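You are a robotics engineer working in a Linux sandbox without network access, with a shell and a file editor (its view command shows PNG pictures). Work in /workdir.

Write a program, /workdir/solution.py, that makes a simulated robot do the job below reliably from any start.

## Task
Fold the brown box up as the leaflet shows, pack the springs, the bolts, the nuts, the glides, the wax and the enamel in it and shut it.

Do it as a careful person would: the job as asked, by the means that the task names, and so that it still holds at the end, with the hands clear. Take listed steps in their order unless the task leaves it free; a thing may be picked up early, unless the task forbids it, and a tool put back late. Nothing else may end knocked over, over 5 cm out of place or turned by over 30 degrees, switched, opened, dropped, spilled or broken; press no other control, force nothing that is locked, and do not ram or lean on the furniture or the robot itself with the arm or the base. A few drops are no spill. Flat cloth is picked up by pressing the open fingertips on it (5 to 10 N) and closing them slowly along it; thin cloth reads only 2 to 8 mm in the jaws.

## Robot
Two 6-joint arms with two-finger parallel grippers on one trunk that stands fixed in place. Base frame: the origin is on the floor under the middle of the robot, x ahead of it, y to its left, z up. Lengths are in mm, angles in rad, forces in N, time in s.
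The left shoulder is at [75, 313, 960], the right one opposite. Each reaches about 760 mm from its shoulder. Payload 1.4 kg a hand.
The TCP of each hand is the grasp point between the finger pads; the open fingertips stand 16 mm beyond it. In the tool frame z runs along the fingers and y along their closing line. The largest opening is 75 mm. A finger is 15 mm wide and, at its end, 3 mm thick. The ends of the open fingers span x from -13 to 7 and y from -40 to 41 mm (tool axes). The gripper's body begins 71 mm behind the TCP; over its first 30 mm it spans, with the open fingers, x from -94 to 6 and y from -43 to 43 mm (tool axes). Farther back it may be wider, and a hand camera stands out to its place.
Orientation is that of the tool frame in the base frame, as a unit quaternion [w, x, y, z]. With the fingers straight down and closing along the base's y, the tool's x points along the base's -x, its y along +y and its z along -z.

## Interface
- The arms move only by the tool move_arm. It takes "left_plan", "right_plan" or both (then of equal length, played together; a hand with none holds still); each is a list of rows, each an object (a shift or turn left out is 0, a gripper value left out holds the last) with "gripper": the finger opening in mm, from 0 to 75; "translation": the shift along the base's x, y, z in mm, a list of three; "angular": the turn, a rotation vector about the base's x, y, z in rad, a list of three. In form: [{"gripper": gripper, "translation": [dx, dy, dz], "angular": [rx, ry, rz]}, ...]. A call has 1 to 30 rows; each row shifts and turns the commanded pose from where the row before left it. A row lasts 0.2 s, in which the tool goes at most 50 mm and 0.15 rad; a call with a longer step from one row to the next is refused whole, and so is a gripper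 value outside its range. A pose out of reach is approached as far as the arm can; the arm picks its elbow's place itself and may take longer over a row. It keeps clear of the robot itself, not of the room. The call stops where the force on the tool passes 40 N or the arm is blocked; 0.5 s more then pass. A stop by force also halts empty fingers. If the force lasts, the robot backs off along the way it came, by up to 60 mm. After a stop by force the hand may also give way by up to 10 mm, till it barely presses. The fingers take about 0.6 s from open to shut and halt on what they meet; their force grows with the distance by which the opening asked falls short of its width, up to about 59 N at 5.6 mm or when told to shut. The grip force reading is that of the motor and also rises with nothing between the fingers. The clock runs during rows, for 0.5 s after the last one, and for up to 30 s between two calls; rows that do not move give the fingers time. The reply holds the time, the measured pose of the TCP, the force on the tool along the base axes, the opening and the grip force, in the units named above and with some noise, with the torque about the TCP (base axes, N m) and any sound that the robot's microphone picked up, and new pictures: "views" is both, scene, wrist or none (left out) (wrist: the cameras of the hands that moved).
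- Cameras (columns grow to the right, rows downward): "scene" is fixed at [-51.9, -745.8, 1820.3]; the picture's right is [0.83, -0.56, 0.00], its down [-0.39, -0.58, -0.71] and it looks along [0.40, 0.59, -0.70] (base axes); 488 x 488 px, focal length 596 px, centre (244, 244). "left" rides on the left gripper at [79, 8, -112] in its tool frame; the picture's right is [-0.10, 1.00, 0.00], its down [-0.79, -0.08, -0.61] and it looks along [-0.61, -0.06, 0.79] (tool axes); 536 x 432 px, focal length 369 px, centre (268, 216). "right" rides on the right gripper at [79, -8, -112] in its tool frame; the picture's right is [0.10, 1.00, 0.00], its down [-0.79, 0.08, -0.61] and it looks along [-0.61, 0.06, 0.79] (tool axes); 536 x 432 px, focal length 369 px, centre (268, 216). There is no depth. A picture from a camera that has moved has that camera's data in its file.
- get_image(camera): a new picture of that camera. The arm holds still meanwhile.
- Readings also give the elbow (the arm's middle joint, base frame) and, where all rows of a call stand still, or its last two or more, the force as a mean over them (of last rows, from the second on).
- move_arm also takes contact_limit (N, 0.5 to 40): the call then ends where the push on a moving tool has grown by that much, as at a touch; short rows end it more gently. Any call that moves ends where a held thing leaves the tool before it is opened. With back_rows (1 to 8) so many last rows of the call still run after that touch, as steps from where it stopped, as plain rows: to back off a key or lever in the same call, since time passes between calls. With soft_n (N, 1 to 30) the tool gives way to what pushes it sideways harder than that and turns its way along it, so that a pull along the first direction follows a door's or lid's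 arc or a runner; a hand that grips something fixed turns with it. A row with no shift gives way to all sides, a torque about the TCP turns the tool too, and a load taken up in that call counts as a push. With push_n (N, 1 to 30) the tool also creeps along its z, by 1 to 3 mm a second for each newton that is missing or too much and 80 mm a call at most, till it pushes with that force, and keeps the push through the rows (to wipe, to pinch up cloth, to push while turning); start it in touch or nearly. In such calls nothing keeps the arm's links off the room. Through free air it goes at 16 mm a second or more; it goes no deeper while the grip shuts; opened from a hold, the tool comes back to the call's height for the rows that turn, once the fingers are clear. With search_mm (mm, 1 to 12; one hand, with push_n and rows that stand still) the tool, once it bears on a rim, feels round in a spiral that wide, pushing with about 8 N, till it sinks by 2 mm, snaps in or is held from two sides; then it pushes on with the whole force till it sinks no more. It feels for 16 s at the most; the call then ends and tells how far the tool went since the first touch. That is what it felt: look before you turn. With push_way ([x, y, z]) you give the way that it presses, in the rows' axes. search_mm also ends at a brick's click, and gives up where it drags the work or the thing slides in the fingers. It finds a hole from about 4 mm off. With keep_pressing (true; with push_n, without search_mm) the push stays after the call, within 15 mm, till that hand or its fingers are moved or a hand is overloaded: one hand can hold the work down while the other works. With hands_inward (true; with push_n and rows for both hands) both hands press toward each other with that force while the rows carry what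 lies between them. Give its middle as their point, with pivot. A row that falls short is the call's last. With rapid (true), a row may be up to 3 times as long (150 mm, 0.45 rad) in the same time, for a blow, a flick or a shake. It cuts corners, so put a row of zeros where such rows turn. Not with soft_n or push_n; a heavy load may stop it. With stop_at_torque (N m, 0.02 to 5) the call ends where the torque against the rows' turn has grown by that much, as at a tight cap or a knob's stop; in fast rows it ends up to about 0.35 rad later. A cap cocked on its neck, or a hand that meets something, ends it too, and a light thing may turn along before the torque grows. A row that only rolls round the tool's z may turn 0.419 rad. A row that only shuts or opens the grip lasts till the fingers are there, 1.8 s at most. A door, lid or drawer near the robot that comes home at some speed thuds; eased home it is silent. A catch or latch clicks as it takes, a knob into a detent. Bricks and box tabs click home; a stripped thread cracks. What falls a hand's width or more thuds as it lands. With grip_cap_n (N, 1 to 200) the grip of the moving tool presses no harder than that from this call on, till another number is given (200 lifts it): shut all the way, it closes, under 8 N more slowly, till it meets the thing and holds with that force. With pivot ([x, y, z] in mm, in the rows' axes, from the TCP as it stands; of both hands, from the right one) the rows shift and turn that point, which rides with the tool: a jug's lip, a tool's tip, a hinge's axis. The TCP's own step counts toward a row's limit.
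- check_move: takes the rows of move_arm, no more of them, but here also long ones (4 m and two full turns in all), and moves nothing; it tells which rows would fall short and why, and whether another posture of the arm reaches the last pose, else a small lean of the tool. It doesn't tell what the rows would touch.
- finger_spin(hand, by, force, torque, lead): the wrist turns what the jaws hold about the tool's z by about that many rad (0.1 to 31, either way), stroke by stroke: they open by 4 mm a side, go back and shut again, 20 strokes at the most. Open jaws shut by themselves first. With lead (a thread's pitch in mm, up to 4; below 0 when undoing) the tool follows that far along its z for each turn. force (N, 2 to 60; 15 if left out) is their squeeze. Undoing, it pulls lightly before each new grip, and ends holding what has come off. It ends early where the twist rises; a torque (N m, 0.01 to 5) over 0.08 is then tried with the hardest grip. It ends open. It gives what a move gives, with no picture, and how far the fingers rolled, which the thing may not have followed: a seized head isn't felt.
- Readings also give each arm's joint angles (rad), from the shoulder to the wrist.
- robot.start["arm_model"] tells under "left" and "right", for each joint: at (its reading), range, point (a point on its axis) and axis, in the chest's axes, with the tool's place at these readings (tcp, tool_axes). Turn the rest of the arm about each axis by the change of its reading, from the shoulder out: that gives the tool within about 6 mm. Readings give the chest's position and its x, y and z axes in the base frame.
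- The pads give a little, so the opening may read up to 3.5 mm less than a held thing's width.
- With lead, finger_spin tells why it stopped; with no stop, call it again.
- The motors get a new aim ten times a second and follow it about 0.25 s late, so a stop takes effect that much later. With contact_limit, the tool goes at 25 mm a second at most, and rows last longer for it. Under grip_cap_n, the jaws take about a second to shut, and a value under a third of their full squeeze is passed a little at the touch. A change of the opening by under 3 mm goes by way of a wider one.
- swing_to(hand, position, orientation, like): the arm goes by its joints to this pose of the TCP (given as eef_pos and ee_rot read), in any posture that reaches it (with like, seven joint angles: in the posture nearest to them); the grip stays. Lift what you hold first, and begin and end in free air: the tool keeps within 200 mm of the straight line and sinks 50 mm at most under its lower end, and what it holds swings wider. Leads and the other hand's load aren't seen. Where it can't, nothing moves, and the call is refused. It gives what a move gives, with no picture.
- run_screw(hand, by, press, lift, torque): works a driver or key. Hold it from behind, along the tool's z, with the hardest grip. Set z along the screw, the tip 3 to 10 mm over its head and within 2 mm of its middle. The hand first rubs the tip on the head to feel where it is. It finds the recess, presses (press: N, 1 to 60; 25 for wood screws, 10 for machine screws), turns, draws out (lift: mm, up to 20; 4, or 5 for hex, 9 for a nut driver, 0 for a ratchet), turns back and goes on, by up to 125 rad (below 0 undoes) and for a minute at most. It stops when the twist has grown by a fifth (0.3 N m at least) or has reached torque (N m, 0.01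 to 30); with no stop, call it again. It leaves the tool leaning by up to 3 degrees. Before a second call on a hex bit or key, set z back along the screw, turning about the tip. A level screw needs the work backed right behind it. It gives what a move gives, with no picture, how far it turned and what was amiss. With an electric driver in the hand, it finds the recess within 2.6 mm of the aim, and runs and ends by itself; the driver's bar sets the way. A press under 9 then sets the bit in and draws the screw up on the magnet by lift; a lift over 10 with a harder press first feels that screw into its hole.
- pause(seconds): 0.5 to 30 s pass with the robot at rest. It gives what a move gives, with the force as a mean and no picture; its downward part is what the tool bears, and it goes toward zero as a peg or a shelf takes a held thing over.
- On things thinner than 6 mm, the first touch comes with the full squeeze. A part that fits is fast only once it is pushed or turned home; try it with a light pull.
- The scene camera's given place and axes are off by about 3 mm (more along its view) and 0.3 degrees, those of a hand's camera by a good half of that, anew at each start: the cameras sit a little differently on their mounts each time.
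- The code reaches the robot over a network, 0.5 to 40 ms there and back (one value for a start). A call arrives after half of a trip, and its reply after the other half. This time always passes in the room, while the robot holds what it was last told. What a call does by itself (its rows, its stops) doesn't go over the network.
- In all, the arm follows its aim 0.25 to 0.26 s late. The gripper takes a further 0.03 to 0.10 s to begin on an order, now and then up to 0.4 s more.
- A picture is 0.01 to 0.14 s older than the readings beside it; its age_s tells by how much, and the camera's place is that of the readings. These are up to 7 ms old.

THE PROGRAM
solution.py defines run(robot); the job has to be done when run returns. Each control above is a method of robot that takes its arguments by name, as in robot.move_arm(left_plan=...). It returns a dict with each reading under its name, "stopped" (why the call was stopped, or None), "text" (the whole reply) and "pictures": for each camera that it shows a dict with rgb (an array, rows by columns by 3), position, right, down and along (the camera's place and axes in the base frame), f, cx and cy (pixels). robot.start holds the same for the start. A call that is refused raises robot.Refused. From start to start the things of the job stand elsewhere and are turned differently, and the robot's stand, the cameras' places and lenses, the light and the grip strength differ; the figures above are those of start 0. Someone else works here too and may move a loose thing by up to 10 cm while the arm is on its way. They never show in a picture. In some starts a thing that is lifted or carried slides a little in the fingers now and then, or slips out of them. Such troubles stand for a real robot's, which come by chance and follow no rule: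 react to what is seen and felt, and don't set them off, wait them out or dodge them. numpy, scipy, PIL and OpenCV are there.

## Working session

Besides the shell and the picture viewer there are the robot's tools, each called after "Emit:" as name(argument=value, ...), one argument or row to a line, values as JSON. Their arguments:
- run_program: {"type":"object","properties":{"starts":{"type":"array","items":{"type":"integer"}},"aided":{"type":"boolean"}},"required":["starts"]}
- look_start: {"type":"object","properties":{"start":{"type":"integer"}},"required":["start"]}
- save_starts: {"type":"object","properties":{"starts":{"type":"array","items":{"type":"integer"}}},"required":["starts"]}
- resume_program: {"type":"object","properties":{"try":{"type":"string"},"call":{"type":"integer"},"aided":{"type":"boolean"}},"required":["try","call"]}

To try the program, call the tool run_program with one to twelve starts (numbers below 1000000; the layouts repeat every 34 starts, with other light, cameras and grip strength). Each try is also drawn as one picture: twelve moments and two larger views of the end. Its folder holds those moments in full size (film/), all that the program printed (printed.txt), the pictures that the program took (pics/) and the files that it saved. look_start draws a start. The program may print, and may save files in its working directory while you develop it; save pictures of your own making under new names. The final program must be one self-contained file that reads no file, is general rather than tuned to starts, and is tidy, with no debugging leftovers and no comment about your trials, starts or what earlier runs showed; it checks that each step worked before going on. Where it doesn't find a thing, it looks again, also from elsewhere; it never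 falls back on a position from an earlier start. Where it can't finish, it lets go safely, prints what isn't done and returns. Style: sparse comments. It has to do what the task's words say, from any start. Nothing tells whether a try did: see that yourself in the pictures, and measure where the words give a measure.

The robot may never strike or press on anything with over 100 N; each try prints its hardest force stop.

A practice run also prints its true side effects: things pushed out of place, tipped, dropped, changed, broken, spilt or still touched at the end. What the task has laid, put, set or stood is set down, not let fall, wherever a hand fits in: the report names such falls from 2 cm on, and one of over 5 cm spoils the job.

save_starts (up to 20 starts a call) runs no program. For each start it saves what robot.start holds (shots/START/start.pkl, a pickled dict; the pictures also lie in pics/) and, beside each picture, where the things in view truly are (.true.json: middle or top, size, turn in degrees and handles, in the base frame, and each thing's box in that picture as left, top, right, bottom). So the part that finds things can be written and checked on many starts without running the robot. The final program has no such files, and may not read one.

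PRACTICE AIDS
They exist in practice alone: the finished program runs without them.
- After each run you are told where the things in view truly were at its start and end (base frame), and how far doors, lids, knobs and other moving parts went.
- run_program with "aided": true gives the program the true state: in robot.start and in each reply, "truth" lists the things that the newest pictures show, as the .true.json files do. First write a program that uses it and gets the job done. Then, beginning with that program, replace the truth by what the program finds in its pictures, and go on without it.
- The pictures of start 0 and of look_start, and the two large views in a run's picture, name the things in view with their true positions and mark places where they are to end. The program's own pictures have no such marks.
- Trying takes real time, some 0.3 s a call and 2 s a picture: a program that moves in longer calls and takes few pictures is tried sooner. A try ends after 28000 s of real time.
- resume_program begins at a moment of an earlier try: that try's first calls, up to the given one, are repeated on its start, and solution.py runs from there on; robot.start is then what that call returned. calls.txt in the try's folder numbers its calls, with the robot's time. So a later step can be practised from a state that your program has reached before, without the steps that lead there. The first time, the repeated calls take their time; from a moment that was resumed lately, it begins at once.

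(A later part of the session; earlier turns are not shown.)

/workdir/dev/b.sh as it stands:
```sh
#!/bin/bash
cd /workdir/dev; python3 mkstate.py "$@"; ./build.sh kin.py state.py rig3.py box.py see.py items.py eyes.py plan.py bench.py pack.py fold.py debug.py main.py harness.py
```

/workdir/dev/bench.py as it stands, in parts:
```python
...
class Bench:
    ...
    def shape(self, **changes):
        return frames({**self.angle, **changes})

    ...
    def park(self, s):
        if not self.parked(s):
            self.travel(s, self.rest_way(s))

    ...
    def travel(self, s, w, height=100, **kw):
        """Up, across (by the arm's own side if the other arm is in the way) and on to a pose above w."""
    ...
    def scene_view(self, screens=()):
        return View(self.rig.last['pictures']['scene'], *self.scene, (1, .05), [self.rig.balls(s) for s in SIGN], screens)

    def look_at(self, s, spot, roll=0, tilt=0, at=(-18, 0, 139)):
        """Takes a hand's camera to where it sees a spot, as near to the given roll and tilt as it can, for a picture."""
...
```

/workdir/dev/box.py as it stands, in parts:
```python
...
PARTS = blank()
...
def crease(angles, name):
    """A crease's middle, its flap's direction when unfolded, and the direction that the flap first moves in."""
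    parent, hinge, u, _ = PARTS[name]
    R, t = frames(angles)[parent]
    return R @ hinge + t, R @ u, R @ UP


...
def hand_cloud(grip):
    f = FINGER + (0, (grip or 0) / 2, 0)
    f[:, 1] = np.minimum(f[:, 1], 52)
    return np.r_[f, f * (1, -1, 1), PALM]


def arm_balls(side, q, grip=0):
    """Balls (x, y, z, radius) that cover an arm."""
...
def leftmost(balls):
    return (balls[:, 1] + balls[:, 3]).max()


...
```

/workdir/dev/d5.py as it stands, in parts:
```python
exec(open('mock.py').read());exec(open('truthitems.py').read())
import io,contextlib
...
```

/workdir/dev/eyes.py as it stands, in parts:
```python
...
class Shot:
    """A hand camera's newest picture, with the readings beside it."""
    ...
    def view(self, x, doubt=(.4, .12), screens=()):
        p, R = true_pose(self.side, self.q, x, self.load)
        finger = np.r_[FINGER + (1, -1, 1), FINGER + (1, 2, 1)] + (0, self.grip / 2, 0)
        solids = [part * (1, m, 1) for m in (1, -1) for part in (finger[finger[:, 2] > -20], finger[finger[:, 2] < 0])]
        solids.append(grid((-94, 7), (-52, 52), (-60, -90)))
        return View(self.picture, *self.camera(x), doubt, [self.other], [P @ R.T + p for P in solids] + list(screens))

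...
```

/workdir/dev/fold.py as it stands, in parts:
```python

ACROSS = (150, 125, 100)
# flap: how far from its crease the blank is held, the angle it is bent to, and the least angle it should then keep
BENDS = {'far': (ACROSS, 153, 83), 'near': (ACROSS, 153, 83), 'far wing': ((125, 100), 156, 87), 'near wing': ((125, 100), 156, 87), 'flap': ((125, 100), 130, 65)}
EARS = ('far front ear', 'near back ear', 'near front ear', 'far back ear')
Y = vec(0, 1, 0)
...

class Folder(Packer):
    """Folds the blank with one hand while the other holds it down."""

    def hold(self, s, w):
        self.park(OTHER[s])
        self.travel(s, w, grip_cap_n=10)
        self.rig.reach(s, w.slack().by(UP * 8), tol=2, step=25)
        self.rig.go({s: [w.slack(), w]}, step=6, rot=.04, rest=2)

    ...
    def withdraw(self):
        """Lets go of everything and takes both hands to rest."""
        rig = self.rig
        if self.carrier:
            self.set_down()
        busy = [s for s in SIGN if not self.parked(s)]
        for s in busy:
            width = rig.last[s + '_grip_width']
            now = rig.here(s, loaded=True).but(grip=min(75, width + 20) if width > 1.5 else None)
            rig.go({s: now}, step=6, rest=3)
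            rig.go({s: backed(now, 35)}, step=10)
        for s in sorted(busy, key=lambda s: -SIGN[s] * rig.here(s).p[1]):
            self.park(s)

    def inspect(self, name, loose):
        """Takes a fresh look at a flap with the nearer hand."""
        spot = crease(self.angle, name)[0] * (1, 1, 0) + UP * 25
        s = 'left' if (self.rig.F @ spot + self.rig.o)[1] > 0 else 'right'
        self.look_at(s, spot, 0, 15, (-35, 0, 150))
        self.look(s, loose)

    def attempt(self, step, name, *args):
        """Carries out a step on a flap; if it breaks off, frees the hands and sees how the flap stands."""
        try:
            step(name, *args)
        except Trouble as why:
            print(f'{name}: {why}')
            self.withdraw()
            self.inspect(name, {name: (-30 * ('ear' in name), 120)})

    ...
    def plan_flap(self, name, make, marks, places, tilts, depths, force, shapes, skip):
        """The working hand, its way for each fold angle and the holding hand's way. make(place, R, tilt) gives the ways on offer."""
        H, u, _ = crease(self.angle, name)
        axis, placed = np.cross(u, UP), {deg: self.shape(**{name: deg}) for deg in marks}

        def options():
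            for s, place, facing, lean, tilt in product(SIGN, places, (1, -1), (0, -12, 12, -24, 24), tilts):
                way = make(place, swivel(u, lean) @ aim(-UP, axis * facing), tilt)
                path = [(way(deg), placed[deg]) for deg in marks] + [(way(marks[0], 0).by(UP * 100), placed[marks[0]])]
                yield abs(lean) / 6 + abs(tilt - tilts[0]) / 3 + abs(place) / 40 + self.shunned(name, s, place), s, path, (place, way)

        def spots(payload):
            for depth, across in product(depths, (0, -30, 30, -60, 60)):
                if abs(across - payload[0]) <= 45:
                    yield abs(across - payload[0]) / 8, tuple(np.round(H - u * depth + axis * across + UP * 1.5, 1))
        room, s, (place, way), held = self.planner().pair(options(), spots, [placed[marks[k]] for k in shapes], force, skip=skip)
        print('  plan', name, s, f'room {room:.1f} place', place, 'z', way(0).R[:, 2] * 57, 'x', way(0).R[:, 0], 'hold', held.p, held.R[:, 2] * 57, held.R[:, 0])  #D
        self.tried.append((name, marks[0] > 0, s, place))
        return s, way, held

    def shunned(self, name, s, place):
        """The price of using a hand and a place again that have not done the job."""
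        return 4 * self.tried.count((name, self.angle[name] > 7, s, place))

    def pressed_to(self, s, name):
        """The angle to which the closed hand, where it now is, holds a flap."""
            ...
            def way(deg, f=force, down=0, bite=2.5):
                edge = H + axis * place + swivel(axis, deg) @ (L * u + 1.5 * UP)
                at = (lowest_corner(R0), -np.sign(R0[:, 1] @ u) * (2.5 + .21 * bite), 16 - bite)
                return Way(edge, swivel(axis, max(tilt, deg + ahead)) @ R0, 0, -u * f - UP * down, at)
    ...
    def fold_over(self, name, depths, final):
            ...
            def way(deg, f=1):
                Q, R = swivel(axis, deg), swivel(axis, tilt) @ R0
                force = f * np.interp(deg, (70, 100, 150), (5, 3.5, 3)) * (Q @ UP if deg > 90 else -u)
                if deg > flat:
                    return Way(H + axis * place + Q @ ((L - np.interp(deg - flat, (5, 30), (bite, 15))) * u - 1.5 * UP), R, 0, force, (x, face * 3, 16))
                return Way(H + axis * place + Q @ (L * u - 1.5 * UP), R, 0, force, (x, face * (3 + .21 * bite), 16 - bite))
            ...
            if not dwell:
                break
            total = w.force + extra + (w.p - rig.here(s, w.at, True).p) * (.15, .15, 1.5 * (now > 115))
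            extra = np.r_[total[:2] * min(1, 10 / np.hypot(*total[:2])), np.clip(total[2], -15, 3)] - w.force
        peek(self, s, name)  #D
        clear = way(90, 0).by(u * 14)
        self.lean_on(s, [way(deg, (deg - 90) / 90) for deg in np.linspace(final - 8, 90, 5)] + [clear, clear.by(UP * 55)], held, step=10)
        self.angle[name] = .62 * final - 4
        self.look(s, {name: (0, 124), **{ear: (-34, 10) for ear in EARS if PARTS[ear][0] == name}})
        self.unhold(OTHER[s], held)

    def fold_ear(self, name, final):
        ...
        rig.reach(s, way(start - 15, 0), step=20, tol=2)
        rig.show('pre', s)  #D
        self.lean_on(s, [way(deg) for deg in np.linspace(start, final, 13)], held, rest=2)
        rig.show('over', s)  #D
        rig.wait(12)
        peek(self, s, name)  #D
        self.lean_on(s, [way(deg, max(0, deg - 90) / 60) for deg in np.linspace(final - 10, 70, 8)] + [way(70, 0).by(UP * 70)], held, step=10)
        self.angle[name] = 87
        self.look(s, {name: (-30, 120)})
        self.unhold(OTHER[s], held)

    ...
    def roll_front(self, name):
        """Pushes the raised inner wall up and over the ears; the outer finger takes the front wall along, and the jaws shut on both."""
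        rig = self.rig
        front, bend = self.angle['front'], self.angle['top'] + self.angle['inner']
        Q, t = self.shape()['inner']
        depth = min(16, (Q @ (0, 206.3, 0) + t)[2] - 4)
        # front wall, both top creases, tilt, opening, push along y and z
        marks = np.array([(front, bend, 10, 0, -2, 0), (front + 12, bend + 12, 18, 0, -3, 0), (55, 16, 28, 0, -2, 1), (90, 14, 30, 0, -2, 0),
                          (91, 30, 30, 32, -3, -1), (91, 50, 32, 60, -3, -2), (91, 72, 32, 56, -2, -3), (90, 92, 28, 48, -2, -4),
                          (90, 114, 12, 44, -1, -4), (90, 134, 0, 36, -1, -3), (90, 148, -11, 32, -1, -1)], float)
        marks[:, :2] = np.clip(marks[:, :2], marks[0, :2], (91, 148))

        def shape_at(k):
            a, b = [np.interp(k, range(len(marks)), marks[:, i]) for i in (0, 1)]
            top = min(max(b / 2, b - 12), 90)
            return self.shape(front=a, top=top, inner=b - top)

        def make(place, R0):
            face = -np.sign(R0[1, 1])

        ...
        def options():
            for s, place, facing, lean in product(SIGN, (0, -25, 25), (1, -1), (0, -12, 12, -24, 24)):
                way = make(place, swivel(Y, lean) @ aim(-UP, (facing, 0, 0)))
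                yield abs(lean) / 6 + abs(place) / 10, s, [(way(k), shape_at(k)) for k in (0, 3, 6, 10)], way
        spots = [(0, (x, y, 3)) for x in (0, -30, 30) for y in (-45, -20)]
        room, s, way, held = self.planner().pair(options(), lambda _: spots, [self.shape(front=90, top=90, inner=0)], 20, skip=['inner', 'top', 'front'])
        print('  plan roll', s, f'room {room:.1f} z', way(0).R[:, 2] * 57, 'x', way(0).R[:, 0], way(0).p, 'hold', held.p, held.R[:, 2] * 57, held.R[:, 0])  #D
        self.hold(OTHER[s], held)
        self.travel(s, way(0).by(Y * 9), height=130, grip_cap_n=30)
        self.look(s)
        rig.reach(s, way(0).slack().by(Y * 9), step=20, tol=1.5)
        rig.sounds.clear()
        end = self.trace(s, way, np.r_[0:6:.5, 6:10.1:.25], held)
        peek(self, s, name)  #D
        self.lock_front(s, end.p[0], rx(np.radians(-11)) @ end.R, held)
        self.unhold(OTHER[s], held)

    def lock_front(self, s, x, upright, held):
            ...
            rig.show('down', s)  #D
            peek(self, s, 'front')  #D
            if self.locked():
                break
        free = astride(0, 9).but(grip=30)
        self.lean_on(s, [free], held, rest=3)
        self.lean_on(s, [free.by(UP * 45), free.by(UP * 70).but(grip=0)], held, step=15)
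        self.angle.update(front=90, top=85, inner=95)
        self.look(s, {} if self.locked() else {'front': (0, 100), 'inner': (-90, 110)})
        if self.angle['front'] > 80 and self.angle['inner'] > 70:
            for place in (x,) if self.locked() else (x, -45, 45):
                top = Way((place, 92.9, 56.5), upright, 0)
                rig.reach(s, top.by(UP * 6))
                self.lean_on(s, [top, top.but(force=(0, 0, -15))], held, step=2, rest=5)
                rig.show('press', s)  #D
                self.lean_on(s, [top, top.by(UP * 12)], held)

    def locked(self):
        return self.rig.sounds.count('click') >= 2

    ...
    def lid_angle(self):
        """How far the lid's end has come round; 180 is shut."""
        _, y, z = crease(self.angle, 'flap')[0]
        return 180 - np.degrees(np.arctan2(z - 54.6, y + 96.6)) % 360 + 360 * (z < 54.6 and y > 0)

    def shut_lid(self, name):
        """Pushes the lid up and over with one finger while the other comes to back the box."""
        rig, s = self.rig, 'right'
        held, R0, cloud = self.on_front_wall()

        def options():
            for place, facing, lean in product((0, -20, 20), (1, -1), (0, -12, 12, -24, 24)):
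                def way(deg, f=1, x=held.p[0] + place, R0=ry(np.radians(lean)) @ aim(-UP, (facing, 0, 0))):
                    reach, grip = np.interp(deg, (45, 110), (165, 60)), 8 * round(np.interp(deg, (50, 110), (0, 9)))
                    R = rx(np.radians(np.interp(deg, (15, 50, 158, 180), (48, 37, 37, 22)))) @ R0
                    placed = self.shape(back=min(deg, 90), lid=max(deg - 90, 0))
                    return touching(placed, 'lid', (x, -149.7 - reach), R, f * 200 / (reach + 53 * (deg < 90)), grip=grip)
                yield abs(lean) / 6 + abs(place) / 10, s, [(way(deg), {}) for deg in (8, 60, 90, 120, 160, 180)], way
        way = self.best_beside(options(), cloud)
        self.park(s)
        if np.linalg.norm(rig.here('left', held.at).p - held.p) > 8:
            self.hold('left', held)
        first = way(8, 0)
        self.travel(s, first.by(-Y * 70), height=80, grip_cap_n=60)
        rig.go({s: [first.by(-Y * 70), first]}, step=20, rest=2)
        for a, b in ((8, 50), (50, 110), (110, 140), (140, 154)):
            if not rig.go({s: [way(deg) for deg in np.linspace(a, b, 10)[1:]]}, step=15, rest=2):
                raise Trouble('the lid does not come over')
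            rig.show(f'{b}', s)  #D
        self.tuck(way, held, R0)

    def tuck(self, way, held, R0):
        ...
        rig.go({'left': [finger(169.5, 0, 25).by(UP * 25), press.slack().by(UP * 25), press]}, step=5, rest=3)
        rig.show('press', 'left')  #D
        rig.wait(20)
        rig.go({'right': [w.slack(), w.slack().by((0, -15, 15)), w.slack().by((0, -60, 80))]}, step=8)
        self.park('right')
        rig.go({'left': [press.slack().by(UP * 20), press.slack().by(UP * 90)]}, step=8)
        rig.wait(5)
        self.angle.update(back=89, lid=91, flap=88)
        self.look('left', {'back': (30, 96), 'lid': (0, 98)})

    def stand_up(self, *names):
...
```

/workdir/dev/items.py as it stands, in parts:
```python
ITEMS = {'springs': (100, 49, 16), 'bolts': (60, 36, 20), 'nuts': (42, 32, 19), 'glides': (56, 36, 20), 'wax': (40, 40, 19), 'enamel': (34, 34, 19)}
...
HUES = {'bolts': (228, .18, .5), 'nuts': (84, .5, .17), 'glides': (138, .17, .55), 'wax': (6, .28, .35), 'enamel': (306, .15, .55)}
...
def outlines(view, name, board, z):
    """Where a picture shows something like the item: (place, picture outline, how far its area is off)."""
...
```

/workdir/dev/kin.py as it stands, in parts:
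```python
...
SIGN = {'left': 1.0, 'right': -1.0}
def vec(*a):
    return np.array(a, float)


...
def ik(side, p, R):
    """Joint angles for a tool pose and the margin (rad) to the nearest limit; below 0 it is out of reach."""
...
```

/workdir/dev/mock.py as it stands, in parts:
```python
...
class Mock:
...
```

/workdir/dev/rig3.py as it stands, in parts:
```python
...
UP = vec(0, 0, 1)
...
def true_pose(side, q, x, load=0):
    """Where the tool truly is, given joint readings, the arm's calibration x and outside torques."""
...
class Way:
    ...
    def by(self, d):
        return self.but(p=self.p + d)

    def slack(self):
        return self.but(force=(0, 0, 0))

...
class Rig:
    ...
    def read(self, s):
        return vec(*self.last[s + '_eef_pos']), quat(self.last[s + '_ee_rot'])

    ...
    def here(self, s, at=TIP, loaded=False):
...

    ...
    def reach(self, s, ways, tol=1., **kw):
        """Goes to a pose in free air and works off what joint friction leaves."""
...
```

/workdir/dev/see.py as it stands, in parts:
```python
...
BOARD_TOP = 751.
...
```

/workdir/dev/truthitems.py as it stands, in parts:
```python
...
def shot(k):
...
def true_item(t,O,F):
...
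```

```bash
cd /workdir/dev; export OMP_NUM_THREADS=1 OPENBLAS_NUM_THREADS=1; cat > ed.py <<'E'
def sub(f,*pairs):
    s=open(f).read()
    for a,b in pairs:
        assert s.count(a)>=1,(f,a)
        s=s.replace(a,b)
    open(f,'w').write(s)
E
python3 - <<'E'
from ed import sub
sub('fold.py',
("'far wing': ((125, 100), 156, 87), 'near wing': ((125, 100), 156, 87), 'flap': ((125, 100), 130, 65)}","'far wing': (ON_LID, 156, 87), 'near wing': (ON_LID, 156, 87), 'flap': (ON_LID, 130, 65)}"),
("ACROSS = (150, 125, 100)","ACROSS, ON_LID = (150, 125, 100), (100, 125)"),
("        return 180 - np.degrees(np.arctan2(z - 54.6, y + 96.6)) % 360 + 360 * (z < 54.6 and y > 0)","        return (np.degrees(np.arctan2(z - 54.6, -96.6 - y)) + 90) % 360 - 90"),
("class Folder(Packer):",'''def ranges(name):
    """The creases that work on a flap may have turned, with the angles that they can then have."""
    if name in ('back', 'lid'):
        return {'back': (0, 96), 'lid': (-14, 98)}
    if name == 'front':
        return {'front': (0, 100), 'inner': (-90, 110)}
    return {name: (-30 * (name in EARS), 124), **{ear: (-34, 10) for ear in EARS if PARTS[ear][0] == name}}


class Folder(Packer):'''),
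('''    def inspect(self, name, loose):
        """Takes a fresh look at a flap with the nearer hand."""
        spot = crease(self.angle, name)[0] * (1, 1, 0) + UP * 25
        s = 'left' if (self.rig.F @ spot + self.rig.o)[1] > 0 else 'right'
        self.look_at(s, spot, 0, 15, (-35, 0, 150))
        self.look(s, loose)''','''    def inspect(self, name):
        """Takes a fresh look at a flap with the nearer hand."""
        spot = vec(0, 130, 40) if name in ('back', 'lid') else vec(*crease(self.angle, name)[0][:2], 25)
        s = 'left' if (self.rig.F @ spot + self.rig.o)[1] > 0 else 'right'
        self.look_at(s, spot, 0, 15, (-35, 0, 150))
        self.look(s, {other: limits for other, limits in ranges(name).items() if other == name or other not in EARS or self.angle[other] < 30})'''),
("self.inspect(name, {name: (-30 * ('ear' in name), 120)})","self.inspect(name)"),
("+ self.shunned(name, s, place), s, path","+ 4 * self.tried.count((name, len(marks), s, place)), s, path"),
("self.tried.append((name, marks[0] > 0, s, place))","self.tried.append((name, len(marks), s, place))"),
('''    def shunned(self, name, s, place):
        """The price of using a hand and a place again that have not done the job."""
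        return 4 * self.tried.count((name, self.angle[name] > 7, s, place))

''',''),
("self.look(s, {name: (0, 124), **{ear: (-34, 10) for ear in EARS if PARTS[ear][0] == name}})","self.look(s, ranges(name))"),
("self.look(s, {name: (-30, 120)})","self.look(s, ranges(name))"),
("{} if self.locked() else {'front': (0, 100), 'inner': (-90, 110)})","{} if self.locked() else ranges('front'))"),
("        marks[:, :2] = np.clip(marks[:, :2], marks[0, :2], (91, 148))\n","        # a wall that is already bent over is taken up again with open jaws\n        first, run_up = (6, 45) if bend > 60 else (0, 9)\n        if not first:\n            marks[:, :2] = np.clip(marks[:, :2], marks[0, :2], (91, 148))\n"),
("        depth = min(16, (Q @ (0, 206.3, 0) + t)[2] - 4)\n","        depth = min(16, (Q @ (0, 206.3, 0) + t)[2] - 4) if bend < 60 else 16\n"),
("for k in (0, 3, 6, 10)], way","for k in (first, max(first, 3), 6, 10)], way"),
("self.travel(s, way(0).by(Y * 9), height=130, grip_cap_n=30)","self.travel(s, way(first).by(Y * run_up), height=130, grip_cap_n=30)"),
("rig.reach(s, way(0).slack().by(Y * 9), step=20, tol=1.5)","rig.reach(s, way(first).slack().by(Y * run_up), step=20, tol=1.5)"),
("np.r_[0:6:.5, 6:10.1:.25]","np.r_[first:6:.5, 6:10.1:.25]"),
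("        if np.linalg.norm(rig.here('left', held.at).p - held.p) > 8:\n","        now = rig.here('left', held.at)\n        if np.linalg.norm(now.p - held.p) > 8 or np.linalg.norm(now.R - held.R) > .2:\n"),
("        self.look('left', {'back': (30, 96), 'lid': (0, 98)})\n",'''        self.look('left', {'lid': (50, 98)})
        if self.contents_show():
            self.angle.update(back=55, lid=50, flap=75)
            self.look('left', ranges('lid'))

    def contents_show(self):
        rig = self.rig
        views = Shot(rig, 'left').view(rig.cal['left']), self.scene_view()
        places = [place for view in views for name in HUES for place, *_ in outlines(view, name, self.board, BOARD_TOP + 20)]
        return any(abs((place - rig.o) @ rig.F).max() < 85 for place in places)
'''))
E
./b.sh; cat > d6.py <<'E'
exec(open('mock.py').read());exec(open('truthitems.py').read())
import io,contextlib,traceback
def one(k):
    S,T,O,F=shot(k);r=Mock(S);job=Folder(r);job.board=job.rig.o,job.rig.F=O,F;job.rig.wall=O[1]+525
    job.loose={n:true_item(T[n],O,F) for n in ITEMS if n in T}
    shapes=[]
    def look(self,s,loose={},loaded=False):
        for n in loose:
            if n in EARS and self.angle[n]==0 and len(loose)>1: self.angle[n]=-8
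        if 'near' in loose and self.angle['near']>80 and self.angle['far front ear']<50: self.angle['near']=84
        elif 'near' in loose and self.angle['near']>80: self.angle['near']=88
        shapes.append((r.n,self.shape()))
    Folder.look=look;Folder.contents_show=lambda s:False;Folder.locked=lambda s:s.angle['front']>7
    rep=r.reply
    def reply():
        o=rep()
        for s in SIGN: o[s+'_grip_width']=max(o[s+'_grip_width'],1.2)
        return o
    r.reply=reply
    t=time.time()
    with contextlib.redirect_stdout(io.StringIO()) as f:
        for s in SIGN: job.park(s)
        for label,step,*args in [('sides', job.stand_up, 'far', 'near'), ('ears', job.fold_ears), ('front', job.fold_front),('x',job.loose.clear),('wings', job.stand_up, 'far wing', 'near wing', 'flap'), ('lid', job.close),('w',job.withdraw)]:
            print('==',label,r.n)
            try: step(*args)
            except Trouble as e: print('!!',e)
            except Exception: print('!!',traceback.format_exc()[-400:].replace('\n',' | '))
    worst={}
    for n,s,p,R,g in r.trail:
        q=ik(s,p,R)[0];p,R=true_pose(s,q,np.zeros(18));hand=(hand_cloud(g)@R.T+p-O);b=arm_balls(s,q,g)
        for key,v in dict(wall=O[1]+525-leftmost(b),leaf=(200+.3*hand[:,2]-hand[:,0])[abs(hand[:,1])<260].min(initial=99),stand=(np.hypot(np.maximum(b[:,0]-162,0),np.maximum(b[:,2]-893,0))-b[:,3])[b[:,2]>815].min()).items():
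            worst[key]=min(worst.get(key,(99,)),(round(v),n))
    L=f.getvalue().splitlines();open(f'/tmp/d6_{k}.txt','w').write(f.getvalue())
    rooms=[f"{l.split(' room ')[0][7:].replace('left','L').replace('right','R')} {l.split(' room ')[1].split()[0]}" for l in L if l.startswith('  plan') and ' room ' in l and float(l.split(' room ')[1].split()[0])<6]
    return f'{k} calls {r.n} t {r.t:.0f} cpu {time.time()-t:.0f} {worst} {rooms}\n'+''.join(l[:300]+'\n' for l in L if any(a in l for a in ('!!','REACH','MOCK',': ')) and 'peek' not in l)[:700]
from multiprocessing import Pool
print(''.join(Pool(2).map(one,list(map(int,sys.argv[1:])),1)))
E
time python3 d6.py 1 3
```

```text
1 calls 810 t 1740 cpu 129 {'wall': (46, 6), 'leaf': (26, 108), 'stand': (37, 44)} []
!! the far does not stay up
far front ear: no room for the hands
!!  of the above exception, another exception occurred: |  | Traceback (most recent call last): |   File "/workdir/dev/d6.py", line 25, in one |     try: step(*args) |          ~~~~^^^^^^^ |   File "<string>", line 2069, in fold_ears |   File "<string>", line 1629, in attempt |   File "<string>", li
!! the front wall does not lock
!! the far wing does not stay up
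back: no room for the right hand
!! ling of the above exception, another exception occurred: |  | Traceback (most recent call last): |   File "/workdir/dev/d6.py", line 25, in one |     try: step(*args) |          ~~~~^^^^^^^ |   File "<string>", line 2091, in close | 3 calls 814 t 1799 cpu 92 {'wall': (48, 0), 'leaf': (26, 10), 'stand': (52, 458)} ['far L 3.9', 'far L 1.5', 'far L 3.9', 'far L 1.5', 'near wing R 5.2']
  REACH right [-44.1  55.9 100. ] [43.7 67.1 25.1 73.6 98.1 86.7] -0.02
   MOCK row out of reach right [456.1 105.7 873.4] -0.02
   MOCK out of reach right [456.1 105.7 873.4] -0.02
  REACH left [168.6  55.3 100. ] [ 8.7 76.2 18.6 57.1 69.2 97.1] -0.04
   MOCK row out of reach left [668.9 107.1 852.9] -0.01
   MOCK row out of reach left [668.3 107.9 878.1] -0.04
  REACH right [-46.   57.7 100. ] [43.8 66.9 25.6 73.4 97.7 87.2] -0.02
   MOCK row out of reach right [452.5 109.3 873.7] -0.02
  REACH right [-44.3  25.8 100. ] [ 43.5  72.4  13.8  87.1 104.2  88.9] -0.1
   MOCK row out of reach right [449.5  72.  870.2] -0.04
   MOCK out of reach right [449.5  72.  870.2] -0.04
   MOCK row out of 
real	2m9.790s
user	3m40.365s
sys	0m0.198s
```

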